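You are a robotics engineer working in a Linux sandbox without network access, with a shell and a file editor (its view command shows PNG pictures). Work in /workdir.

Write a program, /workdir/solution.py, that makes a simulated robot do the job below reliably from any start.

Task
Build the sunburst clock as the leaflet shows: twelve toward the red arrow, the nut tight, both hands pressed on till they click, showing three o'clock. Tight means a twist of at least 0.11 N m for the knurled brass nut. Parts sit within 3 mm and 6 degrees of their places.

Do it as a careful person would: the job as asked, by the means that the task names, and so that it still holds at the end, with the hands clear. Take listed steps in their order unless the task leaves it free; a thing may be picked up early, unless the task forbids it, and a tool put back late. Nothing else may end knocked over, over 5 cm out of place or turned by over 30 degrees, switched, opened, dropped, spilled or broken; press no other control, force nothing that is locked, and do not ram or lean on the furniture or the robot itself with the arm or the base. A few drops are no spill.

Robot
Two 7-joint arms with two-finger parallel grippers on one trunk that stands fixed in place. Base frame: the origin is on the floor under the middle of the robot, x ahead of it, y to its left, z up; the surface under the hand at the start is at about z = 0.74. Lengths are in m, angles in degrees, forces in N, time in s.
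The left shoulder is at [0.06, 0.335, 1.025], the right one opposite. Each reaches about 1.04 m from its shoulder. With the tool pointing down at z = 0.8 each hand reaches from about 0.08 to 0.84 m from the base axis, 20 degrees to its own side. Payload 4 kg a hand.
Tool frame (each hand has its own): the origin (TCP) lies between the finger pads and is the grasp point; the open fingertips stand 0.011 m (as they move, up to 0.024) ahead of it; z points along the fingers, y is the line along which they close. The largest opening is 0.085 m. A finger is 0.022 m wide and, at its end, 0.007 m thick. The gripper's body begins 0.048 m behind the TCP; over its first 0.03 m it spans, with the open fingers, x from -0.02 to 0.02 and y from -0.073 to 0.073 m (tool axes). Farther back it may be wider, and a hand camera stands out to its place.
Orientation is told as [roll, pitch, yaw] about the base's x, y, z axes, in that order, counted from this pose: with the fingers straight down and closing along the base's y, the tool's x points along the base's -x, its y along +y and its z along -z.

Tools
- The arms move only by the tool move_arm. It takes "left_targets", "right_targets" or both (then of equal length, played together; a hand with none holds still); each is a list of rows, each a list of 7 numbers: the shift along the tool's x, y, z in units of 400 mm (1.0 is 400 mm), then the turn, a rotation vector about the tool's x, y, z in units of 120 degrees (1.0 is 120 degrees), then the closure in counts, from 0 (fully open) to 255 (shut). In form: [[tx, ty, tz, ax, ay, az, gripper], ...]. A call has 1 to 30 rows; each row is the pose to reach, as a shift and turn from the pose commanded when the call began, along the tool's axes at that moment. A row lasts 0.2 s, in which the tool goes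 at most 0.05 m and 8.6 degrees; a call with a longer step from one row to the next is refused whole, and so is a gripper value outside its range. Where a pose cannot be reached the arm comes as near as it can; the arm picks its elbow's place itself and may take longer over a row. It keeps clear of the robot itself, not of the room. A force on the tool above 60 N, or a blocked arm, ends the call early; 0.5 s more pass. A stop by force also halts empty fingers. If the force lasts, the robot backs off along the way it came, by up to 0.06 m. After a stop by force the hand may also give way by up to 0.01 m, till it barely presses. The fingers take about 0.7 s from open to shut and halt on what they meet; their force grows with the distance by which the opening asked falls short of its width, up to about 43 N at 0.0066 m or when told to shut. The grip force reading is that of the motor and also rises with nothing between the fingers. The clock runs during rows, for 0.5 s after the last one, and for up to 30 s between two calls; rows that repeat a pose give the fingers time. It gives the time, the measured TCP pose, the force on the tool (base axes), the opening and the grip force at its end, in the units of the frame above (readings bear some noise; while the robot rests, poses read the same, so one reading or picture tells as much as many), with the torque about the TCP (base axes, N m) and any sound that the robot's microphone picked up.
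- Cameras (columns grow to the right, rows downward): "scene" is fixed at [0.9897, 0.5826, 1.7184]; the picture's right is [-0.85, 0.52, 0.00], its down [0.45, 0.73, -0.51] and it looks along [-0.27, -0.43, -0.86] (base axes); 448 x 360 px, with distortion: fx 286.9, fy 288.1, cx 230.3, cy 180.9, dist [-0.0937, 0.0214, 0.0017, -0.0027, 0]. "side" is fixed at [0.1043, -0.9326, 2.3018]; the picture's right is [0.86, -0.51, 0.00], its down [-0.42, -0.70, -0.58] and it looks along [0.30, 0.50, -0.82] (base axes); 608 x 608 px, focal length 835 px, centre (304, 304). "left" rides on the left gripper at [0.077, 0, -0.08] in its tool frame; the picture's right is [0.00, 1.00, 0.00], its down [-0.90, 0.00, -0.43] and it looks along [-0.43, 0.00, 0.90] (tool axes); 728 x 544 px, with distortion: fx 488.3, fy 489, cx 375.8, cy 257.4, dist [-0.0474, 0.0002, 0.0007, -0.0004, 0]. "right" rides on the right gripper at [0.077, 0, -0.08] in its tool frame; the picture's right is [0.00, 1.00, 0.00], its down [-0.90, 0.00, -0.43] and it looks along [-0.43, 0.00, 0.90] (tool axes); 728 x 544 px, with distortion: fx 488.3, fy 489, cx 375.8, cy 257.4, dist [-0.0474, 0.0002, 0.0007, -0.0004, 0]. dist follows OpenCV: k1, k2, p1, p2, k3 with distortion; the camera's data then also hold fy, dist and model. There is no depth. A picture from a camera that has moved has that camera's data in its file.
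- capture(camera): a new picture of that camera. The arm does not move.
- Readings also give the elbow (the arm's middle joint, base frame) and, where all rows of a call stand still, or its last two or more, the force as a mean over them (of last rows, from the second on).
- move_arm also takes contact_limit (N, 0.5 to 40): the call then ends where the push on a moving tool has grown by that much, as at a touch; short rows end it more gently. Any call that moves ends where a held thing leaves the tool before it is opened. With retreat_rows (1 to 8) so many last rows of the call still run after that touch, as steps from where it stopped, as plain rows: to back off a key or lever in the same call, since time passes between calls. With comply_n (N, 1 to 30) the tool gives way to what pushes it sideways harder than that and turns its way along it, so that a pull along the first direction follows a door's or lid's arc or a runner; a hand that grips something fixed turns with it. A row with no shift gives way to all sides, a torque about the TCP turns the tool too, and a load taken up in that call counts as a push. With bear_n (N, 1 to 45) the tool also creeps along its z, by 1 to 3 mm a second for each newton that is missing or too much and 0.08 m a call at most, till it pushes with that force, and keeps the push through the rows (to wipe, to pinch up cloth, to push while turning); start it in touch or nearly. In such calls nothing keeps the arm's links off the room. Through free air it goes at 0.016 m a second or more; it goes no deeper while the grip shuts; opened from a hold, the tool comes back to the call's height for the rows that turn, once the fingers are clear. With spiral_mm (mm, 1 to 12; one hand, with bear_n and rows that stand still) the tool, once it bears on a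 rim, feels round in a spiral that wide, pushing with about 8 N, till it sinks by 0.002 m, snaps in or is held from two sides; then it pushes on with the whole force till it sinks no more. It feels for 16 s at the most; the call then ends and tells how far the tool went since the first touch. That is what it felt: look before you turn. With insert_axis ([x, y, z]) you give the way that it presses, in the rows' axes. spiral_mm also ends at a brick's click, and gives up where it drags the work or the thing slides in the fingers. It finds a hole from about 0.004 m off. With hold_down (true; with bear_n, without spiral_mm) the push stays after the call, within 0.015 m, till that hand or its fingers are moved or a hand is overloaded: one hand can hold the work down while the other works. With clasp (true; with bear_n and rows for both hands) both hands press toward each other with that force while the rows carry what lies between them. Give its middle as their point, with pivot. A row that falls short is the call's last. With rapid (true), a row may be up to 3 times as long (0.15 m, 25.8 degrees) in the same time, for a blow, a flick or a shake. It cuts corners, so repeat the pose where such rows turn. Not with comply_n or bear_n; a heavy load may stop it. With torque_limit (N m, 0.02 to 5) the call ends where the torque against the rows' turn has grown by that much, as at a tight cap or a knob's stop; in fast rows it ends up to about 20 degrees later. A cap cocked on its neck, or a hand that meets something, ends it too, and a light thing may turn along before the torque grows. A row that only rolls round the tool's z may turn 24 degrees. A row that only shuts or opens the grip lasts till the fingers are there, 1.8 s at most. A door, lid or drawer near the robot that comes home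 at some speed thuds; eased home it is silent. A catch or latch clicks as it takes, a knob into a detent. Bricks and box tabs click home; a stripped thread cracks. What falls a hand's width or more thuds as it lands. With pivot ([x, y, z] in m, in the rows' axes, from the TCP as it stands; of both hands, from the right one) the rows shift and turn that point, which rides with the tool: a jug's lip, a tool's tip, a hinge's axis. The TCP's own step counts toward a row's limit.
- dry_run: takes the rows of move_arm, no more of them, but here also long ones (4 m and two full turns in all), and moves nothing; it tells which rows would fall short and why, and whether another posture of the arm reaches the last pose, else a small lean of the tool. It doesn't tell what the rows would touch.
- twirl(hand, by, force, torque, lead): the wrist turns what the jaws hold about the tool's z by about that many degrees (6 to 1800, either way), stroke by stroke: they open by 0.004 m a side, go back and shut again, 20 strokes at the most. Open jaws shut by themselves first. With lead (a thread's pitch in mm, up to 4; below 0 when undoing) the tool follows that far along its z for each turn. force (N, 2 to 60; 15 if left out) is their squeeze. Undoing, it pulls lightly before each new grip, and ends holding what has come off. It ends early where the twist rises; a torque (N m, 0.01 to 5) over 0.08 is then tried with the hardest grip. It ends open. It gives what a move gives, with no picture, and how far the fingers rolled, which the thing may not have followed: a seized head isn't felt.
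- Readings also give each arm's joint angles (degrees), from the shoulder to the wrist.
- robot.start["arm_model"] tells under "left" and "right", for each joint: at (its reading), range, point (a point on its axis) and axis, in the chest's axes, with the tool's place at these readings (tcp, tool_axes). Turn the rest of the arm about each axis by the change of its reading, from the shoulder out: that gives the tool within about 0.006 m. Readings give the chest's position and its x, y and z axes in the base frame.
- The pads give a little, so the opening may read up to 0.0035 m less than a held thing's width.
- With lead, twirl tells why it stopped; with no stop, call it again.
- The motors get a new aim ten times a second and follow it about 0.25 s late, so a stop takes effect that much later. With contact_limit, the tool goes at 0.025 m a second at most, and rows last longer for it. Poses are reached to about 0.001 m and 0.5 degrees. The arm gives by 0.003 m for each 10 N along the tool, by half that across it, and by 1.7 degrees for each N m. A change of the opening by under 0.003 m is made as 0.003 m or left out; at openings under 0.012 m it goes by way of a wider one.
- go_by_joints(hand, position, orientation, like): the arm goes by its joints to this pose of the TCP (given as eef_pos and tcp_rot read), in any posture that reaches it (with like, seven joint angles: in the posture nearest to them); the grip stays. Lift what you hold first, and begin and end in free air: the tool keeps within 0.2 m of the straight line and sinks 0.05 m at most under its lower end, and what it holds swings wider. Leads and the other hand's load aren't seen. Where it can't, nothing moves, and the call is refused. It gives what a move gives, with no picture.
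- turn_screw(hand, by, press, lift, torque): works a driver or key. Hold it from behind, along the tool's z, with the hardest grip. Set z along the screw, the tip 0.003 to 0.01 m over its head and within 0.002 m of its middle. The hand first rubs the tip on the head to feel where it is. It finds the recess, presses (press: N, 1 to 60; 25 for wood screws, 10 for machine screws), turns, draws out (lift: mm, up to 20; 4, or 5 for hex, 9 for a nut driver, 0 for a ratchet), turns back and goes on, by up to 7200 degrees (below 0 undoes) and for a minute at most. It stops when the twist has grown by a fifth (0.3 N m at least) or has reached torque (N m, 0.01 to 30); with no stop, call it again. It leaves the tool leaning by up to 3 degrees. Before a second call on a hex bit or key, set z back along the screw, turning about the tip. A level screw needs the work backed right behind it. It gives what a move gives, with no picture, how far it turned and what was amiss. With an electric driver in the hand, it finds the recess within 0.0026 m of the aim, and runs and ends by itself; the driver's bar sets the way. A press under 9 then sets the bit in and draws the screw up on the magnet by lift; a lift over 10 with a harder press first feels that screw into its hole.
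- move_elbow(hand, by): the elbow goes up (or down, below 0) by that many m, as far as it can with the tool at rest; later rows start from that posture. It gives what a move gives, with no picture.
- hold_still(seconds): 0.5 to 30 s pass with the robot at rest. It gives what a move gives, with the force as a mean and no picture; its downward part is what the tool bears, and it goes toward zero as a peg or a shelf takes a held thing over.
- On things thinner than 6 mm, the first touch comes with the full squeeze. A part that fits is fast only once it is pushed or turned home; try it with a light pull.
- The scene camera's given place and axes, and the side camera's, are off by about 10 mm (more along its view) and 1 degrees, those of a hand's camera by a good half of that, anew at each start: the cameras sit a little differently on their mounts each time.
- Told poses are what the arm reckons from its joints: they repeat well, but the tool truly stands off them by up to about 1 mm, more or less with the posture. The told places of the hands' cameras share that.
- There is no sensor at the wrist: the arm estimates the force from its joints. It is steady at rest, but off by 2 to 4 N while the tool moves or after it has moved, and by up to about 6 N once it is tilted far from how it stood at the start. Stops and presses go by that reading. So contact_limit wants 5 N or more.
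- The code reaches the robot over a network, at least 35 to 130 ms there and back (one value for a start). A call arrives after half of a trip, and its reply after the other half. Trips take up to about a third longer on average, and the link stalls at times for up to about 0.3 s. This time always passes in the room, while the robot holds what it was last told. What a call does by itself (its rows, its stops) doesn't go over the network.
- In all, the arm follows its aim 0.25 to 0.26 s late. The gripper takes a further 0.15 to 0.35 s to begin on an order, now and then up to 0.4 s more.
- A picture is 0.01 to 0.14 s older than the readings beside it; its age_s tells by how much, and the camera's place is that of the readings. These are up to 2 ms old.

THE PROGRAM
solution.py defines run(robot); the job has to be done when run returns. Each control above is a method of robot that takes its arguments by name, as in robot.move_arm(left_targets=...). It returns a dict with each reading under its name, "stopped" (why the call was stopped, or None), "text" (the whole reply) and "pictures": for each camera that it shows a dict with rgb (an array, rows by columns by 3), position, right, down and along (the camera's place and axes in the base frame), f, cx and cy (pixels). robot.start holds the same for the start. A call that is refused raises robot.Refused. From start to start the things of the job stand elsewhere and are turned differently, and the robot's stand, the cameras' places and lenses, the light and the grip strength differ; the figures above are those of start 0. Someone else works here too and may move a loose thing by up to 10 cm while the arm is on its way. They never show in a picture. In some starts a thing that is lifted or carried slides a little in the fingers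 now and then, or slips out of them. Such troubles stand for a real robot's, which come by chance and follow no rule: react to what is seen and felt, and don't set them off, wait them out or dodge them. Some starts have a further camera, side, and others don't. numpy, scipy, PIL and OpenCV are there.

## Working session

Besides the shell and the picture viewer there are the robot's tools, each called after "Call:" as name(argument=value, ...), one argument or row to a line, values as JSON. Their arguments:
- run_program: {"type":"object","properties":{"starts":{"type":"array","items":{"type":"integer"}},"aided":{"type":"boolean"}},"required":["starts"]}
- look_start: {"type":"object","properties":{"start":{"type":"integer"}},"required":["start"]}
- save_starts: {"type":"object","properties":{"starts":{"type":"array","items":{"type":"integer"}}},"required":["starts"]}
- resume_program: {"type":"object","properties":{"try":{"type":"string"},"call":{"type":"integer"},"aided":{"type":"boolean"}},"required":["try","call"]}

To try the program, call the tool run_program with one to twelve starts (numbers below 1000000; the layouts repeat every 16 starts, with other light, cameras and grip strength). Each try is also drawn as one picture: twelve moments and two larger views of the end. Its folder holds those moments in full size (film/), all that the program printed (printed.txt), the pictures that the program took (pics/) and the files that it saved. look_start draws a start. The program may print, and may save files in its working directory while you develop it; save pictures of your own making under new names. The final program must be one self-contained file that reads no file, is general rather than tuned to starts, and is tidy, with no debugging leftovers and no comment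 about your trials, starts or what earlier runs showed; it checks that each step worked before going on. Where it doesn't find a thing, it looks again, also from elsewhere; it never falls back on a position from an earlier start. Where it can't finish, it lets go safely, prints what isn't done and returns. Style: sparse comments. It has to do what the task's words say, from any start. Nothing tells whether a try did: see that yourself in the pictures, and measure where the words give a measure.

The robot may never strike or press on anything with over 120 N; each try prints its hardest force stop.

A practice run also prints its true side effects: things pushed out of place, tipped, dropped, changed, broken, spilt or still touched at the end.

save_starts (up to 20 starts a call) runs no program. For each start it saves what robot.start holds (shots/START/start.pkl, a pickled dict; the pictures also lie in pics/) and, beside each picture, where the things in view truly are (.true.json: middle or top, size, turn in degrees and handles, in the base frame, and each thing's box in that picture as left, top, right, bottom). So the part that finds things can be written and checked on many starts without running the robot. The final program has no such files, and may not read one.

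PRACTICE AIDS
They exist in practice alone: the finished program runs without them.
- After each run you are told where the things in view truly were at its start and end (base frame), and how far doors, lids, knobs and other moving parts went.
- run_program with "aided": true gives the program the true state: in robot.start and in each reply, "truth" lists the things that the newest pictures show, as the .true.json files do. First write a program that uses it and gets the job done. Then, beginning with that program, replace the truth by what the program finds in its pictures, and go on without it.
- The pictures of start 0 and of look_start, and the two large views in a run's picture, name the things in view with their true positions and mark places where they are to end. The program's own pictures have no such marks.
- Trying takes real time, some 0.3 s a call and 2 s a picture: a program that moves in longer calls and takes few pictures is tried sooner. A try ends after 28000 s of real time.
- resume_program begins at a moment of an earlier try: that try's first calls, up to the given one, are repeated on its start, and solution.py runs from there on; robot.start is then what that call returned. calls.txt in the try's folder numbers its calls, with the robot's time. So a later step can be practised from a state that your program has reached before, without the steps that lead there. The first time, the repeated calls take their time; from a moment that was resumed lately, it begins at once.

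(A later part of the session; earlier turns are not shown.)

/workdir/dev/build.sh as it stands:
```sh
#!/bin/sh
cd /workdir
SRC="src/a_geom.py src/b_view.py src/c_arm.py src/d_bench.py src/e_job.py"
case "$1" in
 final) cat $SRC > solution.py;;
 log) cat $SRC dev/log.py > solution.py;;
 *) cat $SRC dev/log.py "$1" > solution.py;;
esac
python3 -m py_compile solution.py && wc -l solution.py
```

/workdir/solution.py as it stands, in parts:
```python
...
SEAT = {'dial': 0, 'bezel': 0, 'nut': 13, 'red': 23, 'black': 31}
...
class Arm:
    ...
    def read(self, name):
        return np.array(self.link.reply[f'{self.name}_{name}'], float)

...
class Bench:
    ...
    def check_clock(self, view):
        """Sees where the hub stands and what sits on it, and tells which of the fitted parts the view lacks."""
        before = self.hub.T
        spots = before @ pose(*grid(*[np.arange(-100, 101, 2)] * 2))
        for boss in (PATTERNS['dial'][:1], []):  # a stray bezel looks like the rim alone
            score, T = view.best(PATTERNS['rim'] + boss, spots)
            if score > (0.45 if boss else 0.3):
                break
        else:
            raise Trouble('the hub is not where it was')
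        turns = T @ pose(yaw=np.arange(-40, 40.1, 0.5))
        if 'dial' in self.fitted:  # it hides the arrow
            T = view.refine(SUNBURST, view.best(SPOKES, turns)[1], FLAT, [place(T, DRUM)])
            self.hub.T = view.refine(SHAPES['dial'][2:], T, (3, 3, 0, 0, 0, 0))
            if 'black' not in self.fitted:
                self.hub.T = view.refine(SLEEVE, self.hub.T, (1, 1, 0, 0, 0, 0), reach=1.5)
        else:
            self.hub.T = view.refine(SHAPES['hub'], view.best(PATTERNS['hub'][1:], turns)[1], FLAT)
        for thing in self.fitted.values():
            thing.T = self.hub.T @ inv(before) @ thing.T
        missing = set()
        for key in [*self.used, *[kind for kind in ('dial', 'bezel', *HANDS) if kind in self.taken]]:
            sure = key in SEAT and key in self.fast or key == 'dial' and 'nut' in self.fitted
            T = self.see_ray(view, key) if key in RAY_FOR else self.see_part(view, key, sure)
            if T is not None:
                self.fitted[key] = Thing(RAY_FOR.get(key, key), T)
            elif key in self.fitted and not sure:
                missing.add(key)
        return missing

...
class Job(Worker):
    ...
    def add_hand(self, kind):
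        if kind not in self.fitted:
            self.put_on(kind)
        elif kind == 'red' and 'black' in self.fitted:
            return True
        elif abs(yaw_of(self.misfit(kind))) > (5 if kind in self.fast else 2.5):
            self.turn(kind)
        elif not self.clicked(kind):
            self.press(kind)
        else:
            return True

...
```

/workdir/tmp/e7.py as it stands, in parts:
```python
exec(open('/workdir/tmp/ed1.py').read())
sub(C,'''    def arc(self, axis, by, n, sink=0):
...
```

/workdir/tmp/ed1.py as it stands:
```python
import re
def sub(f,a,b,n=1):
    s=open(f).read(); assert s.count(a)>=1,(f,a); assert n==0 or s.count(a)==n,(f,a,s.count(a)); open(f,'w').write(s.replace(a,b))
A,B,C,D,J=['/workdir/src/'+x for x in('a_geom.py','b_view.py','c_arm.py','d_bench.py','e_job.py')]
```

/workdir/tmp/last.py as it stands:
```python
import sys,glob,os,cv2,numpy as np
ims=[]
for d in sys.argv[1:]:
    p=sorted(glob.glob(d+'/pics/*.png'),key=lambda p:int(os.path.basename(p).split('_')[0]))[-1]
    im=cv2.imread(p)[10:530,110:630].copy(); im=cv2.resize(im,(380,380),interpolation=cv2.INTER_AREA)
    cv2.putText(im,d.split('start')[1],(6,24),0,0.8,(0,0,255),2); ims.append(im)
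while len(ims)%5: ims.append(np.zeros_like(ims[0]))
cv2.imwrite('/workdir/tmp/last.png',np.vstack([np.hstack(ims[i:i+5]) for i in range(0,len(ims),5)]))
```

```bash
cd /workdir; cat > tmp/e.py <<'E'
exec(open('/workdir/tmp/ed1.py').read())
sub(D,"""            sure = key in SEAT and key in self.fast""","""            if key == 'dial' and 'black' in self.fitted:  # the hand hides its mark
                continue
            sure = key in SEAT and key in self.fast""")
sub(J,"(5 if kind in self.fast else 2.5)","(4 if kind in self.fast else 2.5)")
E
python3 tmp/e.py; dev/build.sh final; cp solution.py tmp/final_072.py; python3 -m pyflakes solution.py 2>&1 | head; diff tmp/final_063.py solution.py | grep '^>' | cut -c1-160 | head -120; awk 'length>135' solution.py | wc -l
```

```text
1764 solution.py
python3.13: No module named pyflakes
>         self.cradle = None  # where the hub stood at first
>             if key == 'dial' and 'black' in self.fitted:  # the hand hides its mark
>                 continue
>     def nearest(self, point):
>         return min(self.arms, key=lambda arm: norm(point - arm.shoulder))
> 
>         self.cradle = at(self.hub.T)
>         self.table = self.cradle[2] - HUB_HEIGHT
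>             if thing := self.find_fallen(self.circle(point, CLOSE_VIEWS, [self.nearest(point)]), kind, point):
> PROBES = pose(0, (0, 0, 0, 3.5, -3.5), (0, 3.5, -3.5, 0, 0))  # a ray that turned in the fingers points a little off
>         """Where the leaflet stands in the far ray's way, it is eased back a little with the shut fingertips."""
>         lane = max((self.hub.T @ pose(yaw=hole, z=-HUB_HEIGHT) for hole in HOLES['long']), key=lambda T: T[0, 0])
>         arm = self.nearest(at(lane))
>             self.note_bare(self.look_at(arm, at(lane @ pose(110)), 300, yaw_of(lane)))
>             start, end = max(gap - 15, 98), min(gap + 42, LANE) + 3
>             way = place(lane, np.array([(start, 0, 90), (start, 0, 12), (end, 0, 12), (start, 0, 27), (start, 0, 90)]))
>             over, low, pushed, *back = [arm.aim(np.array([0, 0, tip_z(0)]), point, yaw_of(lane)) for point in way]
>             self.travel(arm, over)
>             arm.grip(0)
>             for T in (low, pushed):
>                 arm.move(T, step=5, contact_limit=12)
>             for T in back:
>                 arm.go(T, step=15)
>             measure()
>         mouth = self.home(hole) @ in_hole @ pose(depth)
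>         self.carry(arm, raised(mouth @ pose(STANDOFF), 14))
>         front = mouth @ pose(STANDOFF) @ inv(arm.hold)
>         arm.move(front, step=5, contact_limit=8)
>         if norm(at(arm.tool) - at(front)) > 3:
>         used, self.used = self.used, self.used | {hole}
>         found = next((T for T in mouth @ PROBES if self.enter(arm, T)), None)
>         if found is None:
>             self.used = used
>         arm.move(found @ pose(-depth - 3) @ inv(arm.hold), step=4, settle=1)
>     def enter(self, arm, mouth):
>         """Tries the held ray's tip in a hole, and draws it back if it meets the wood."""
>         out, forces = mouth[:3, 0], []
>         front, near, inside = mouth @ pose([STANDOFF, 1, -7]) @ inv(arm.hold)
>         for T in (near, inside):
>             arm.move(T, step=3, settle=2)
>             forces.append(arm.read('contact_force') @ out)
>         if forces[1] - forces[0] < 3.5 or (at(arm.tool) - at(inside)) @ out < 2.5:
>             return True
>         arm.go(front, step=5, settle=1)
> 
>         elif abs(yaw_of(self.misfit(kind))) > (4 if kind in self.fast else 2.5):
>     def right_hub(self):
>         """A hub that was tipped stays on its cradle's edge; the pads set its shaft upright and feel it back in."""
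>         arm, area = self.nearest(self.cradle), [(c - 100, c + 100) for c in self.cradle[:2]]
>         for _ in range(4):
>             hub = locate(self.circle(self.cradle, CLOSE_VIEWS, [arm]), 'hub', self.table, (), area)
>             if hub is None or tilt(hub) < 6:
>                 return
>             turn, pitch = grid(range(0, 360, 15), range(0, 26, 5))
>             poses = moved(fingers_at(16, turn, pitch, 8, 0), self.cradle)
>             T = poses[np.argmin(arm.strain(poses) + 20 * np.abs(cos(turn - bearing(hub[:3, 2]))))]
>             self.travel(arm, arm.reachable(raised(T, 50)))
>             arm.grip(60)
>             arm.move(T, step=5, contact_limit=8)
>             arm.grip(0)
>             arm.move(raised(T, 8), step=4, settle=1)
>             arm.bear(9, 3, spiral_mm=4)
>             arm.ease_off()
>             arm.grip(30)
>             arm.rise(40)
>         raise Trouble('the hub is not back in its cradle')
> 
>                 if 'dial' not in self.fitted:
>                     self.right_hub()
0
```

Call:
run_program(
  starts=[343,357,344,345,346,347,348],
)

```text
start 343: the program ran to its end; ended at 889 s after 495 calls; force stops 0; side effects: none; picture: runs/072_start343/film.png
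truly, at the start (base frame, m): long gold ray middle [0.606, 0.392, 0.758], turned -99.0 degrees; long gold ray middle [0.598, 0.341, 0.758], turned -99.0 degrees; long gold ray middle [0.59, 0.29, 0.758], turned -99.0 degrees; long gold ray middle [0.581, 0.238, 0.758], turned -99.0 degrees; short brown ray middle [0.594, -0.172, 0.758], turned -92.0 degrees; short brown ray middle [0.592, -0.224, 0.758], turned -92.0 degrees; short brown ray middle [0.59, -0.276, 0.758], turned -92.0 degrees; short brown ray middle [0.589, -0.328, 0.758], turned -92.0 degrees; clock dial middle [0.815, 0.267, 0.747], turned 46.0 degrees; plaited bezel middle [0.76, -0.409, 0.746], turned -132.0 degrees; knurled brass nut middle [0.748, 0.478, 0.744], turned 168.0 degrees; short red hand middle [0.662, -0.173, 0.744], turned -99.0 degrees; long black hand middle [0.781, -0.093, 0.744], turned 63.0 degrees; ray rest middle [0.589, -0.25, 0.749], turned -92.0 degrees; clock hub middle [0.695, 0.05, 0.778], turned -90.0 degrees; ray rest middle [0.591, 0.316, 0.749], turned -99.0 degrees
truly, at the end (base frame, m): long gold ray middle [0.695, 0.148, 0.764], turned 0.0 degrees; long gold ray middle [0.697, -0.049, 0.766], turned -178.0 degrees; long gold ray middle [0.597, 0.048, 0.765], turned 92.0 degrees; long gold ray middle [0.794, 0.051, 0.766], turned -87.0 degrees; short brown ray middle [0.754, -0.01, 0.765], turned -136.0 degrees; short brown ray middle [0.754, 0.109, 0.766], turned -45.0 degrees; short brown ray middle [0.638, -0.01, 0.765], turned 140.0 degrees; short brown ray middle [0.637, 0.108, 0.767], turned 45.0 degrees; clock dial middle [0.696, 0.049, 0.784], turned -90.0 degrees; plaited bezel middle [0.697, 0.049, 0.784], turned -115.0 degrees; knurled brass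 nut middle [0.696, 0.049, 0.795], turned -44.0 degrees; short red hand middle [0.696, 0.036, 0.805], turned -87.0 degrees; long black hand middle [0.717, 0.049, 0.813], turned -90.0 degrees; ray rest middle [0.591, 0.315, 0.749], turned -99.0 degrees; ray rest middle [0.588, -0.247, 0.749], turned -92.0 degrees
The clock is built.

start 357: the program ran to its end; ended at 1052 s after 523 calls; force stops 0; side effects: none; picture: runs/072_start357/film.png
truly, at the start (base frame, m): long gold ray middle [0.642, 0.389, 0.758], turned -75.0 degrees; long gold ray middle [0.656, 0.339, 0.758], turned -75.0 degrees; long gold ray middle [0.67, 0.289, 0.758], turned -75.0 degrees; long gold ray middle [0.683, 0.239, 0.758], turned -75.0 degrees; short brown ray middle [0.595, -0.183, 0.758], turned -90.0 degrees; short brown ray middle [0.595, -0.235, 0.758], turned -90.0 degrees; short brown ray middle [0.595, -0.287, 0.758], turned -90.0 degrees; short brown ray middle [0.595, -0.339, 0.758], turned -90.0 degrees; clock dial middle [0.878, 0.293, 0.747], turned 153.0 degrees; plaited bezel middle [0.745, -0.257, 0.746], turned 105.0 degrees; knurled brass nut middle [0.61, 0.07, 0.744], turned -97.0 degrees; short red hand middle [0.594, 0.001, 0.744], turned 62.0 degrees; long black hand middle [0.631, -0.064, 0.744], turned -69.0 degrees; ray rest middle [0.66, 0.313, 0.749], turned -75.0 degrees; clock hub middle [0.745, 0.05, 0.778], turned -90.0 degrees; ray rest middle [0.592, -0.261, 0.749], turned -90.0 degrees
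truly, at the end (base frame, m): long gold ray middle [0.747, 0.148, 0.764], turned 0.0 degrees; long gold ray middle [0.646, 0.049, 0.765], turned 91.0 degrees; long gold ray middle [0.746, -0.05, 0.766], turned 180.0 degrees; long gold ray middle [0.845, 0.048, 0.766], turned -91.0 degrees; short brown ray middle [0.687, -0.01, 0.765], turned 134.0 degrees; short brown ray middle [0.804, 0.109, 0.766], turned -43.0 degrees; short brown ray middle [0.687, 0.107, 0.767], turned 48.0 degrees; short brown ray middle [0.805, -0.011, 0.765], turned -139.0 degrees; clock dial middle [0.746, 0.049, 0.784], turned -90.0 degrees; plaited bezel middle [0.746, 0.048, 0.784], turned -135.0 degrees; knurled brass nut middle [0.746, 0.049, 0.795], turned -11.0 degrees; short red hand middle [0.746, 0.036, 0.805], turned -90.0 degrees; long black hand middle [0.767, 0.049, 0.813], turned -91.0 degrees; ray rest middle [0.592, -0.262, 0.749], turned -90.0 degrees; ray rest middle [0.659, 0.314, 0.749], turned -75.0 degrees
The clock is built.

start 344: the program ran to its end; ended at 854 s after 459 calls; force stops 0; side effects: none; picture: runs/072_start344/film.png
truly, at the start (base frame, m): long gold ray middle [0.606, 0.38, 0.758], turned -92.0 degrees; long gold ray middle [0.605, 0.328, 0.758], turned -92.0 degrees; long gold ray middle [0.603, 0.276, 0.758], turned -92.0 degrees; long gold ray middle [0.602, 0.224, 0.758], turned -92.0 degrees; short brown ray middle [0.544, -0.204, 0.758], turned -60.0 degrees; short brown ray middle [0.57, -0.249, 0.758], turned -60.0 degrees; short brown ray middle [0.595, -0.294, 0.758], turned -60.0 degrees; short brown ray middle [0.621, -0.34, 0.758], turned -60.0 degrees; clock dial middle [0.82, 0.216, 0.747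], turned 146.0 degrees; plaited bezel middle [0.781, -0.202, 0.746], turned -41.0 degrees; knurled brass nut middle [0.785, 0.46, 0.744], turned 77.0 degrees; short red hand middle [0.612, -0.071, 0.744], turned 104.0 degrees; long black hand middle [0.714, -0.348, 0.744], turned 39.0 degrees; ray rest middle [0.58, -0.273, 0.749], turned -60.0 degrees; ray rest middle [0.601, 0.302, 0.749], turned -92.0 degrees; clock hub middle [0.695, 0.05, 0.778], turned -90.0 degrees
truly, at the end (base frame, m): long gold ray middle [0.697, 0.148, 0.764], turned -1.0 degrees; long gold ray middle [0.697, -0.05, 0.766], turned -177.0 degrees; long gold ray middle [0.597, 0.047, 0.765], turned 93.0 degrees; long gold ray middle [0.795, 0.049, 0.766], turned -89.0 degrees; short brown ray middle [0.755, 0.108, 0.766], turned -47.0 degrees; short brown ray middle [0.637, -0.01, 0.765], turned 134.0 degrees; short brown ray middle [0.755, -0.009, 0.765], turned -134.0 degrees; short brown ray middle [0.638, 0.108, 0.767], turned 43.0 degrees; clock dial middle [0.696, 0.049, 0.784], turned -89.0 degrees; plaited bezel middle [0.697, 0.048, 0.784], turned -83.0 degrees; knurled brass nut middle [0.696, 0.049, 0.795], turned -46.0 degrees; short red hand middle [0.696, 0.036, 0.805], turned -89.0 degrees; long black hand middle [0.717, 0.049, 0.813], turned -91.0 degrees; ray rest middle [0.601, 0.305, 0.749], turned -93.0 degrees; ray rest middle [0.58, -0.275, 0.749], turned -60.0 degrees
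The clock is built.

start 345: the program ran to its end; ended at 839 s after 469 calls; force stops 0; side effects: none; picture: runs/072_start345/film.png
truly, at the start (base frame, m): long gold ray middle [0.627, 0.392, 0.758], turned -103.0 degrees; long gold ray middle [0.615, 0.342, 0.758], turned -103.0 degrees; long gold ray middle [0.603, 0.291, 0.758], turned -103.0 degrees; long gold ray middle [0.591, 0.241, 0.758], turned -103.0 degrees; short brown ray middle [0.533, -0.101, 0.758], turned -90.0 degrees; short brown ray middle [0.533, -0.153, 0.758], turned -90.0 degrees; short brown ray middle [0.532, -0.205, 0.758], turned -90.0 degrees; short brown ray middle [0.532, -0.257, 0.758], turned -90.0 degrees; clock dial middle [0.793, 0.206, 0.747], turned -171.0 degrees; plaited bezel middle [0.773, -0.174, 0.746], turned -61.0 degrees; knurled brass nut middle [0.829, 0.298, 0.744], turned 89.0 degrees; short red hand middle [0.524, -0.031, 0.744], turned 102.0 degrees; long black hand middle [0.629, -0.432, 0.744], turned -118.0 degrees; ray rest middle [0.53, -0.179, 0.749], turned -90.0 degrees; clock hub middle [0.695, 0.05, 0.778], turned -90.0 degrees; ray rest middle [0.607, 0.317, 0.749], turned -103.0 degrees
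truly, at the end (base frame, m): long gold ray middle [0.696, 0.148, 0.764], turned -1.0 degrees; long gold ray middle [0.697, -0.049, 0.766], turned -179.0 degrees; long gold ray middle [0.597, 0.049, 0.765], turned 89.0 degrees; long gold ray middle [0.794, 0.05, 0.766], turned -89.0 degrees; short brown ray middle [0.754, 0.109, 0.766], turned -44.0 degrees; short brown ray middle [0.637, -0.009, 0.765], turned 133.0 degrees; short brown ray middle [0.638, 0.109, 0.767], turned 43.0 degrees; short brown ray middle [0.754, -0.009, 0.765], turned -136.0 degrees; clock dial middle [0.696, 0.05, 0.784], turned -90.0 degrees; plaited bezel middle [0.697, 0.05, 0.784], turned -82.0 degrees; knurled brass nut middle [0.696, 0.05, 0.795], turned 80.0 degrees; short red hand middle [0.696, 0.036, 0.805], turned -90.0 degrees; long black hand middle [0.717, 0.05, 0.813], turned -89.0 degrees; ray rest middle [0.606, 0.317, 0.749], turned -103.0 degrees
The clock is built.

start 346: the program ran to its end; ended at 840 s after 459 calls; force stops 0; side effects: none; picture: runs/072_start346/film.png
truly, at the start (base frame, m): long gold ray middle [0.656, 0.345, 0.758], turned -97.0 degrees; long gold ray middle [0.649, 0.293, 0.758], turned -97.0 degrees; long gold ray middle [0.643, 0.242, 0.758], turned -97.0 degrees; long gold ray middle [0.637, 0.19, 0.758], turned -97.0 degrees; short brown ray middle [0.568, -0.275, 0.758], turned -91.0 degrees; short brown ray middle [0.568, -0.327, 0.758], turned -91.0 degrees; short brown ray middle [0.567, -0.379, 0.758], turned -91.0 degrees; short brown ray middle [0.566, -0.431, 0.758], turned -91.0 degrees; clock dial middle [0.867, 0.168, 0.747], turned 164.0 degrees; plaited bezel middle [0.743, -0.273,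 0.746], turned 9.0 degrees; knurled brass nut middle [0.816, 0.04, 0.744], turned 41.0 degrees; short red hand middle [0.613, -0.492, 0.744], turned 145.0 degrees; long black hand middle [0.585, -0.189, 0.744], turned 34.0 degrees; ray rest middle [0.565, -0.353, 0.749], turned -91.0 degrees; ray rest middle [0.644, 0.268, 0.749], turned -97.0 degrees; clock hub middle [0.695, -0.05, 0.778], turned -90.0 degrees
truly, at the end (base frame, m): long gold ray middle [0.697, 0.049, 0.764], turned -1.0 degrees; long gold ray middle [0.696, -0.149, 0.766], turned -180.0 degrees; long gold ray middle [0.597, -0.05, 0.765], turned 90.0 degrees; long gold ray middle [0.795, -0.051, 0.766], turned -90.0 degrees; short brown ray middle [0.755, 0.008, 0.766], turned -48.0 degrees; short brown ray middle [0.636, -0.109, 0.765], turned 132.0 degrees; short brown ray middle [0.754, -0.11, 0.765], turned -140.0 degrees; short brown ray middle [0.637, 0.009, 0.767], turned 45.0 degrees; clock dial middle [0.696, -0.051, 0.784], turned -90.0 degrees; plaited bezel middle [0.696, -0.052, 0.784], turned 98.0 degrees; knurled brass nut middle [0.696, -0.05, 0.795], turned 44.0 degrees; short red hand middle [0.695, -0.064, 0.805], turned -92.0 degrees; long black hand middle [0.717, -0.05, 0.813], turned -90.0 degrees; ray rest middle [0.564, -0.353, 0.749], turned -91.0 degrees; ray rest middle [0.643, 0.268, 0.749], turned -97.0 degrees
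The clock is built.

start 347: the program ran to its end; ended at 813 s after 444 calls; force stops 0; side effects: none; picture: runs/072_start347/film.png
truly, at the start (base frame, m): long gold ray middle [0.623, 0.567, 0.758], turned -74.0 degrees; long gold ray middle [0.638, 0.517, 0.758], turned -74.0 degrees; long gold ray middle [0.652, 0.467, 0.758], turned -74.0 degrees; long gold ray middle [0.667, 0.417, 0.758], turned -74.0 degrees; short brown ray middle [0.614, -0.081, 0.758], turned -98.0 degrees; short brown ray middle [0.607, -0.133, 0.758], turned -98.0 degrees; short brown ray middle [0.6, -0.184, 0.758], turned -98.0 degrees; short brown ray middle [0.593, -0.236, 0.758], turned -98.0 degrees; clock dial middle [0.873, 0.335, 0.747], turned -147.0 degrees; plaited bezel middle [0.874, -0.142, 0.746], turned 70.0 degrees; knurled brass nut middle [0.583, 0.265, 0.744], turned -58.0 degrees; short red hand middle [0.686, 0.011, 0.744], turned -106.0 degrees; long black hand middle [0.758, -0.319, 0.744], turned -126.0 degrees; ray rest middle [0.643, 0.491, 0.749], turned -74.0 degrees; ray rest middle [0.601, -0.158, 0.749], turned -98.0 degrees; clock hub middle [0.745, 0.15, 0.778], turned -90.0 degrees
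truly, at the end (base frame, m): long gold ray middle [0.747, 0.249, 0.764], turned -3.0 degrees; long gold ray middle [0.746, 0.051, 0.766], turned -180.0 degrees; long gold ray middle [0.647, 0.149, 0.765], turned 92.0 degrees; long gold ray middle [0.845, 0.148, 0.766], turned -91.0 degrees; short brown ray middle [0.805, 0.209, 0.766], turned -44.0 degrees; short brown ray middle [0.805, 0.091, 0.765], turned -135.0 degrees; short brown ray middle [0.688, 0.209, 0.767], turned 43.0 degrees; short brown ray middle [0.687, 0.091, 0.765], turned 131.0 degrees; clock dial middle [0.747, 0.149, 0.784], turned -90.0 degrees; plaited bezel middle [0.746, 0.149, 0.784], turned 97.0 degrees; knurled brass nut middle [0.746, 0.15, 0.795], turned -72.0 degrees; short red hand middle [0.746, 0.136, 0.805], turned -90.0 degrees; long black hand middle [0.767, 0.15, 0.813], turned -90.0 degrees; ray rest middle [0.642, 0.491, 0.749], turned -74.0 degrees
The clock is built.

start 348: the program ran to its end; ended at 759 s after 437 calls; force stops 0; side effects: none; picture: runs/072_start348/film.png
truly, at the start (base frame, m): long gold ray middle [0.632, 0.383, 0.758], turned -101.0 degrees; long gold ray middle [0.622, 0.332, 0.758], turned -101.0 degrees; long gold ray middle [0.613, 0.281, 0.758], turned -101.0 degrees; long gold ray middle [0.603, 0.23, 0.758], turned -101.0 degrees; short brown ray middle [0.551, -0.222, 0.758], turned -87.0 degrees; short brown ray middle [0.554, -0.274, 0.758], turned -87.0 degrees; short brown ray middle [0.557, -0.326, 0.758], turned -87.0 degrees; short brown ray middle [0.56, -0.378, 0.758], turned -87.0 degrees; clock dial middle [0.837, 0.348, 0.747], turned 176.0 degrees; plaited bezel middle [0.749, -0.224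, 0.746], turned -72.0 degrees; knurled brass nut middle [0.861, 0.456, 0.744], turned -154.0 degrees; short red hand middle [0.569, -0.016, 0.744], turned -132.0 degrees; long black hand middle [0.705, -0.056, 0.744], turned -111.0 degrees; ray rest middle [0.553, -0.3, 0.749], turned -87.0 degrees; ray rest middle [0.615, 0.307, 0.749], turned -101.0 degrees
truly, at the end (base frame, m): long gold ray middle [0.696, 0.148, 0.764], turned -1.0 degrees; long gold ray middle [0.695, -0.049, 0.766], turned 179.0 degrees; long gold ray middle [0.597, 0.048, 0.765], turned 92.0 degrees; long gold ray middle [0.794, 0.05, 0.766], turned -89.0 degrees; short brown ray middle [0.637, -0.01, 0.765], turned 134.0 degrees; short brown ray middle [0.754, 0.108, 0.766], turned -45.0 degrees; short brown ray middle [0.754, -0.01, 0.765], turned -140.0 degrees; short brown ray middle [0.637, 0.108, 0.767], turned 44.0 degrees; clock dial middle [0.695, 0.05, 0.784], turned -90.0 degrees; plaited bezel middle [0.695, 0.05, 0.784], turned -59.0 degrees; knurled brass nut middle [0.696, 0.049, 0.795], turned 69.0 degrees; short red hand middle [0.696, 0.036, 0.805], turned -89.0 degrees; long black hand middle [0.717, 0.049, 0.813], turned -90.0 degrees; ray rest middle [0.552, -0.301, 0.749], turned -87.0 degrees; ray rest middle [0.614, 0.305, 0.749], turned -101.0 degrees
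The clock is built.
```

```bash
cd /workdir; cmp solution.py tmp/final_072.py && echo same; wc -l solution.py; ls runs | tail -20
```

```text
same
1764 solution.py
065_start340
066_start341
066_start342
066_start50005
066_start50007
066_start50011
066_start50012
066_start50016
067_start50007
068_start50007
069_start50007
070_start50007
071_start50007
072_start343
072_start344
072_start345
072_start346
072_start347
072_start348
072_start357
```

Call:
run_program(
  starts=[349,350,351,352,353,354,355],
)

```text
start 349: the program ran to its end; ended at 822 s after 449 calls; force stops 0; side effects: none; picture: runs/073_start349/film.png
truly, at the start (base frame, m): long gold ray middle [0.621, 0.37, 0.758], turned -87.0 degrees; long gold ray middle [0.624, 0.318, 0.758], turned -87.0 degrees; long gold ray middle [0.627, 0.266, 0.758], turned -87.0 degrees; long gold ray middle [0.63, 0.214, 0.758], turned -87.0 degrees; short brown ray middle [0.579, -0.062, 0.758], turned -80.0 degrees; short brown ray middle [0.588, -0.114, 0.758], turned -80.0 degrees; short brown ray middle [0.597, -0.165, 0.758], turned -80.0 degrees; short brown ray middle [0.606, -0.216, 0.758], turned -80.0 degrees; clock dial middle [0.789, 0.214, 0.747], turned 122.0 degrees; plaited bezel middle [0.788, -0.199, 0.746], turned -150.0 degrees; knurled brass nut middle [0.575, 0.469, 0.744], turned 101.0 degrees; short red hand middle [0.673, -0.463, 0.744], turned 35.0 degrees; long black hand middle [0.8, -0.359, 0.744], turned -26.0 degrees; ray rest middle [0.623, 0.291, 0.749], turned -87.0 degrees; ray rest middle [0.59, -0.14, 0.749], turned -80.0 degrees; clock hub middle [0.695, 0.05, 0.778], turned -90.0 degrees
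truly, at the end (base frame, m): long gold ray middle [0.696, 0.148, 0.764], turned -1.0 degrees; long gold ray middle [0.696, -0.05, 0.766], turned 180.0 degrees; long gold ray middle [0.597, 0.048, 0.765], turned 92.0 degrees; long gold ray middle [0.795, 0.048, 0.766], turned -91.0 degrees; short brown ray middle [0.754, -0.011, 0.765], turned -137.0 degrees; short brown ray middle [0.755, 0.107, 0.766], turned -45.0 degrees; short brown ray middle [0.638, 0.108, 0.767], turned 44.0 degrees; short brown ray middle [0.638, -0.01, 0.765], turned 133.0 degrees; clock dial middle [0.696, 0.049, 0.784], turned -89.0 degrees; plaited bezel middle [0.697, 0.049, 0.784], turned -152.0 degrees; knurled brass nut middle [0.696, 0.049, 0.795], turned 58.0 degrees; short red hand middle [0.696, 0.036, 0.805], turned -89.0 degrees; long black hand middle [0.717, 0.049, 0.813], turned -91.0 degrees; ray rest middle [0.622, 0.292, 0.749], turned -87.0 degrees
The clock is built.

start 350: the program ran to its end; ended at 861 s after 470 calls; force stops 0; side effects: none; picture: runs/073_start350/film.png
truly, at the start (base frame, m): long gold ray middle [0.565, 0.329, 0.758], turned -88.0 degrees; long gold ray middle [0.567, 0.277, 0.758], turned -88.0 degrees; long gold ray middle [0.568, 0.225, 0.758], turned -88.0 degrees; long gold ray middle [0.57, 0.173, 0.758], turned -88.0 degrees; short brown ray middle [0.586, -0.261, 0.758], turned -94.0 degrees; short brown ray middle [0.582, -0.313, 0.758], turned -94.0 degrees; short brown ray middle [0.579, -0.365, 0.758], turned -94.0 degrees; short brown ray middle [0.576, -0.417, 0.758], turned -94.0 degrees; clock dial middle [0.787, 0.145, 0.747], turned -120.0 degrees; plaited bezel middle [0.771, -0.273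, 0.746], turned 16.0 degrees; knurled brass nut middle [0.642, 0.106, 0.744], turned 166.0 degrees; short red hand middle [0.753, -0.513, 0.744], turned -177.0 degrees; long black hand middle [0.505, -0.338, 0.744], turned -176.0 degrees; ray rest middle [0.578, -0.339, 0.749], turned -94.0 degrees; ray rest middle [0.565, 0.251, 0.749], turned -88.0 degrees; clock hub middle [0.695, -0.05, 0.778], turned -90.0 degrees
truly, at the end (base frame, m): long gold ray middle [0.697, 0.049, 0.764], turned 0.0 degrees; long gold ray middle [0.696, -0.148, 0.766], turned -180.0 degrees; long gold ray middle [0.597, -0.051, 0.765], turned 92.0 degrees; long gold ray middle [0.795, -0.049, 0.766], turned -90.0 degrees; short brown ray middle [0.754, 0.01, 0.766], turned -43.0 degrees; short brown ray middle [0.637, 0.009, 0.767], turned 45.0 degrees; short brown ray middle [0.636, -0.108, 0.765], turned 132.0 degrees; short brown ray middle [0.754, -0.109, 0.765], turned -138.0 degrees; clock dial middle [0.696, -0.05, 0.784], turned -91.0 degrees; plaited bezel middle [0.696, -0.05, 0.784], turned 3.0 degrees; knurled brass nut middle [0.696, -0.049, 0.795], turned 116.0 degrees; short red hand middle [0.696, -0.063, 0.805], turned -90.0 degrees; long black hand middle [0.717, -0.049, 0.813], turned -90.0 degrees; ray rest middle [0.577, -0.338, 0.749], turned -94.0 degrees; ray rest middle [0.565, 0.251, 0.749], turned -88.0 degrees
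Trying again: a part slid in the fingers (dial)
The clock is built.

start 351: the program ran to its end; ended at 849 s after 468 calls; force stops 0; side effects: none; picture: runs/073_start351/film.png
truly, at the start (base frame, m): long gold ray middle [0.556, 0.405, 0.758], turned -80.0 degrees; long gold ray middle [0.565, 0.354, 0.758], turned -80.0 degrees; long gold ray middle [0.574, 0.302, 0.758], turned -80.0 degrees; long gold ray middle [0.583, 0.251, 0.758], turned -80.0 degrees; short brown ray middle [0.534, -0.173, 0.758], turned -90.0 degrees; short brown ray middle [0.533, -0.225, 0.758], turned -90.0 degrees; short brown ray middle [0.533, -0.277, 0.758], turned -90.0 degrees; short brown ray middle [0.532, -0.329, 0.758], turned -90.0 degrees; clock dial middle [0.762, 0.244, 0.747], turned 10.0 degrees; plaited bezel middle [0.783, -0.178, 0.746], turned 60.0 degrees; knurled brass nut middle [0.591, -0.024, 0.744], turned 91.0 degrees; short red hand middle [0.567, -0.098, 0.744], turned 122.0 degrees; long black hand middle [0.636, -0.35, 0.744], turned -10.0 degrees; ray rest middle [0.53, -0.251, 0.749], turned -90.0 degrees; ray rest middle [0.567, 0.327, 0.749], turned -80.0 degrees; clock hub middle [0.695, 0.0, 0.778], turned -90.0 degrees
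truly, at the end (base frame, m): long gold ray middle [0.697, 0.098, 0.764], turned -2.0 degrees; long gold ray middle [0.694, -0.099, 0.766], turned 177.0 degrees; long gold ray middle [0.597, -0.001, 0.765], turned 90.0 degrees; long gold ray middle [0.795, -0.001, 0.766], turned -90.0 degrees; short brown ray middle [0.754, -0.06, 0.765], turned -137.0 degrees; short brown ray middle [0.754, 0.059, 0.766], turned -43.0 degrees; short brown ray middle [0.637, -0.059, 0.765], turned 134.0 degrees; short brown ray middle [0.638, 0.059, 0.767], turned 43.0 degrees; clock dial middle [0.696, -0.001, 0.784], turned -90.0 degrees; plaited bezel middle [0.695, 0.0, 0.784], turned 45.0 degrees; knurled brass nut middle [0.696, -0.001, 0.795], turned -71.0 degrees; short red hand middle [0.696, -0.014, 0.805], turned -90.0 degrees; long black hand middle [0.717, -0.001, 0.813], turned -90.0 degrees; ray rest middle [0.566, 0.327, 0.749], turned -80.0 degrees; ray rest middle [0.53, -0.251, 0.749], turned -91.0 degrees
The clock is built.

start 352: the program ran to its end; ended at 806 s after 450 calls; force stops 0; side effects: none; picture: runs/073_start352/film.png
truly, at the start (base frame, m): long gold ray middle [0.709, 0.273, 0.758], turned -84.0 degrees; long gold ray middle [0.715, 0.222, 0.758], turned -84.0 degrees; long gold ray middle [0.72, 0.17, 0.758], turned -84.0 degrees; long gold ray middle [0.725, 0.118, 0.758], turned -84.0 degrees; short brown ray middle [0.598, -0.279, 0.758], turned -74.0 degrees; short brown ray middle [0.612, -0.329, 0.758], turned -74.0 degrees; short brown ray middle [0.626, -0.379, 0.758], turned -74.0 degrees; short brown ray middle [0.64, -0.429, 0.758], turned -74.0 degrees; clock dial middle [0.871, 0.425, 0.747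], turned -131.0 degrees; plaited bezel middle [0.796, -0.217, 0.746], turned -55.0 degrees; knurled brass nut middle [0.507, 0.168, 0.744], turned 114.0 degrees; short red hand middle [0.518, -0.319, 0.744], turned -92.0 degrees; long black hand middle [0.575, -0.032, 0.744], turned 21.0 degrees; ray rest middle [0.715, 0.196, 0.749], turned -84.0 degrees; clock hub middle [0.695, 0.0, 0.778], turned -90.0 degrees; ray rest middle [0.617, -0.355, 0.749], turned -74.0 degrees
truly, at the end (base frame, m): long gold ray middle [0.697, 0.099, 0.764], turned -3.0 degrees; long gold ray middle [0.695, -0.099, 0.766], turned 178.0 degrees; long gold ray middle [0.597, 0.001, 0.765], turned 88.0 degrees; long gold ray middle [0.795, 0.0, 0.766], turned -89.0 degrees; short brown ray middle [0.754, 0.059, 0.766], turned -44.0 degrees; short brown ray middle [0.638, -0.059, 0.765], turned 138.0 degrees; short brown ray middle [0.638, 0.059, 0.767], turned 42.0 degrees; short brown ray middle [0.754, -0.059, 0.765], turned -139.0 degrees; clock dial middle [0.696, 0.0, 0.784], turned -90.0 degrees; plaited bezel middle [0.697, 0.0, 0.784], turned -73.0 degrees; knurled brass nut middle [0.696, 0.0, 0.795], turned 105.0 degrees; short red hand middle [0.696, -0.013, 0.805], turned -90.0 degrees; long black hand middle [0.717, 0.0, 0.813], turned -90.0 degrees; ray rest middle [0.617, -0.355, 0.749], turned -74.0 degrees
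The clock is built.

start 353: the program ran to its end; ended at 832 s after 442 calls; force stops 0; side effects: none; picture: runs/073_start353/film.png
truly, at the start (base frame, m): long gold ray middle [0.621, 0.472, 0.758], turned -104.0 degrees; long gold ray middle [0.608, 0.421, 0.758], turned -104.0 degrees; long gold ray middle [0.596, 0.371, 0.758], turned -104.0 degrees; long gold ray middle [0.584, 0.32, 0.758], turned -104.0 degrees; short brown ray middle [0.578, -0.143, 0.758], turned -96.0 degrees; short brown ray middle [0.573, -0.194, 0.758], turned -96.0 degrees; short brown ray middle [0.568, -0.246, 0.758], turned -96.0 degrees; short brown ray middle [0.563, -0.298, 0.758], turned -96.0 degrees; clock dial middle [0.763, 0.253, 0.747], turned 110.0 degrees; plaited bezel middle [0.785, -0.202, 0.746], turned 49.0 degrees; knurled brass nut middle [0.581, 0.164, 0.744], turned 158.0 degrees; short red hand middle [0.663, -0.404, 0.744], turned -152.0 degrees; long black hand middle [0.531, -0.415, 0.744], turned -106.0 degrees; ray rest middle [0.568, -0.22, 0.749], turned -96.0 degrees; clock hub middle [0.695, 0.05, 0.778], turned -90.0 degrees; ray rest middle [0.6, 0.396, 0.749], turned -104.0 degrees
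truly, at the end (base frame, m): long gold ray middle [0.694, 0.148, 0.764], turned 3.0 degrees; long gold ray middle [0.597, 0.048, 0.765], turned 93.0 degrees; long gold ray middle [0.695, -0.05, 0.766], turned 178.0 degrees; long gold ray middle [0.795, 0.049, 0.766], turned -89.0 degrees; short brown ray middle [0.754, 0.108, 0.766], turned -42.0 degrees; short brown ray middle [0.637, -0.01, 0.765], turned 135.0 degrees; short brown ray middle [0.637, 0.107, 0.767], turned 45.0 degrees; short brown ray middle [0.754, -0.01, 0.765], turned -136.0 degrees; clock dial middle [0.696, 0.05, 0.784], turned -91.0 degrees; plaited bezel middle [0.696, 0.049, 0.784], turned 52.0 degrees; knurled brass nut middle [0.696, 0.049, 0.795], turned 168.0 degrees; short red hand middle [0.696, 0.036, 0.805], turned -89.0 degrees; long black hand middle [0.717, 0.049, 0.813], turned -89.0 degrees; ray rest middle [0.599, 0.396, 0.749], turned -103.0 degrees; ray rest middle [0.568, -0.217, 0.749], turned -95.0 degrees
The clock is built.

start 354: the program ran to its end; ended at 911 s after 499 calls; force stops 0; side effects: none; picture: runs/073_start354/film.png
truly, at the start (base frame, m): long gold ray middle [0.565, 0.404, 0.758], turned -57.0 degrees; long gold ray middle [0.594, 0.36, 0.758], turned -57.0 degrees; long gold ray middle [0.622, 0.316, 0.758], turned -57.0 degrees; long gold ray middle [0.65, 0.273, 0.758], turned -57.0 degrees; short brown ray middle [0.566, -0.215, 0.758], turned -95.0 degrees; short brown ray middle [0.561, -0.266, 0.758], turned -95.0 degrees; short brown ray middle [0.557, -0.318, 0.758], turned -95.0 degrees; short brown ray middle [0.552, -0.37, 0.758], turned -95.0 degrees; clock dial middle [0.822, 0.374, 0.747],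 turned -77.0 degrees; plaited bezel middle [0.716, -0.146, 0.746], turned 20.0 degrees; knurled brass nut middle [0.639, 0.492, 0.744], turned -169.0 degrees; short red hand middle [0.878, -0.012, 0.744], turned -45.0 degrees; long black hand middle [0.76, -0.282, 0.744], turned 106.0 degrees; ray rest middle [0.606, 0.337, 0.749], turned -57.0 degrees; clock hub middle [0.695, 0.05, 0.778], turned -90.0 degrees; ray rest middle [0.556, -0.292, 0.749], turned -95.0 degrees
truly, at the end (base frame, m): long gold ray middle [0.696, 0.149, 0.764], turned 0.0 degrees; long gold ray middle [0.697, -0.049, 0.766], turned -178.0 degrees; long gold ray middle [0.597, 0.05, 0.765], turned 89.0 degrees; long gold ray middle [0.794, 0.05, 0.766], turned -90.0 degrees; short brown ray middle [0.754, -0.009, 0.765], turned -138.0 degrees; short brown ray middle [0.637, -0.009, 0.765], turned 133.0 degrees; short brown ray middle [0.755, 0.109, 0.766], turned -46.0 degrees; short brown ray middle [0.637, 0.109, 0.767], turned 44.0 degrees; clock dial middle [0.696, 0.05, 0.784], turned -90.0 degrees; plaited bezel middle [0.697, 0.05, 0.784], turned 49.0 degrees; knurled brass nut middle [0.696, 0.05, 0.795], turned 79.0 degrees; short red hand middle [0.696, 0.037, 0.805], turned -89.0 degrees; long black hand middle [0.717, 0.05, 0.813], turned -91.0 degrees; ray rest middle [0.606, 0.336, 0.749], turned -57.0 degrees; ray rest middle [0.556, -0.291, 0.749], turned -95.0 degrees
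Trying again: a part slid in the fingers (nut)
The clock is built.

start 355: the program ran to its end; ended at 912 s after 485 calls; force stops 0; side effects: none; picture: runs/073_start355/film.png
truly, at the start (base frame, m): long gold ray middle [0.558, 0.358, 0.758], turned -92.0 degrees; long gold ray middle [0.557, 0.306, 0.758], turned -92.0 degrees; long gold ray middle [0.555, 0.254, 0.758], turned -92.0 degrees; long gold ray middle [0.554, 0.203, 0.758], turned -92.0 degrees; short brown ray middle [0.545, -0.177, 0.758], turned -83.0 degrees; short brown ray middle [0.551, -0.228, 0.758], turned -83.0 degrees; short brown ray middle [0.558, -0.28, 0.758], turned -83.0 degrees; short brown ray middle [0.565, -0.332, 0.758], turned -83.0 degrees; clock dial middle [0.784, 0.206, 0.747], turned -74.0 degrees; plaited bezel middle [0.707, -0.281, 0.746], turned -178.0 degrees; knurled brass nut middle [0.669, 0.306, 0.744], turned -82.0 degrees; short red hand middle [0.867, -0.345, 0.744], turned -64.0 degrees; long black hand middle [0.719, -0.155, 0.744], turned -36.0 degrees; ray rest middle [0.554, 0.281, 0.749], turned -92.0 degrees; ray rest middle [0.552, -0.255, 0.749], turned -83.0 degrees; clock hub middle [0.695, 0.0, 0.778], turned -90.0 degrees
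truly, at the end (base frame, m): long gold ray middle [0.696, 0.1, 0.764], turned -1.0 degrees; long gold ray middle [0.697, -0.099, 0.766], turned -178.0 degrees; long gold ray middle [0.597, 0.0, 0.765], turned 91.0 degrees; long gold ray middle [0.795, 0.001, 0.766], turned -89.0 degrees; short brown ray middle [0.755, -0.058, 0.765], turned -132.0 degrees; short brown ray middle [0.637, 0.059, 0.767], turned 45.0 degrees; short brown ray middle [0.754, 0.06, 0.766], turned -45.0 degrees; short brown ray middle [0.638, -0.059, 0.765], turned 138.0 degrees; clock dial middle [0.696, 0.001, 0.784], turned -90.0 degrees; plaited bezel middle [0.697, 0.0, 0.784], turned -152.0 degrees; knurled brass nut middle [0.696, 0.001, 0.795], turned -165.0 degrees; short red hand middle [0.696, -0.013, 0.805], turned -90.0 degrees; long black hand middle [0.717, 0.0, 0.813], turned -90.0 degrees; ray rest middle [0.552, 0.282, 0.749], turned -92.0 degrees; ray rest middle [0.551, -0.254, 0.749], turned -83.0 degrees
Trying again: the grip missed (long black hand)
The clock is built.
```

```bash
cd /workdir; python3 tmp/last.py runs/073_*; for d in runs/073_*; do echo $d; cat $d/printed.txt; done
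```

```text
runs/073_start349
The clock is built.
runs/073_start350
Trying again: a part slid in the fingers (dial)
The clock is built.
runs/073_start351
The clock is built.
runs/073_start352
The clock is built.
runs/073_start353
The clock is built.
runs/073_start354
Trying again: a part slid in the fingers (nut)
The clock is built.
runs/073_start355
Trying again: the grip missed (long black hand)
The clock is built.
```

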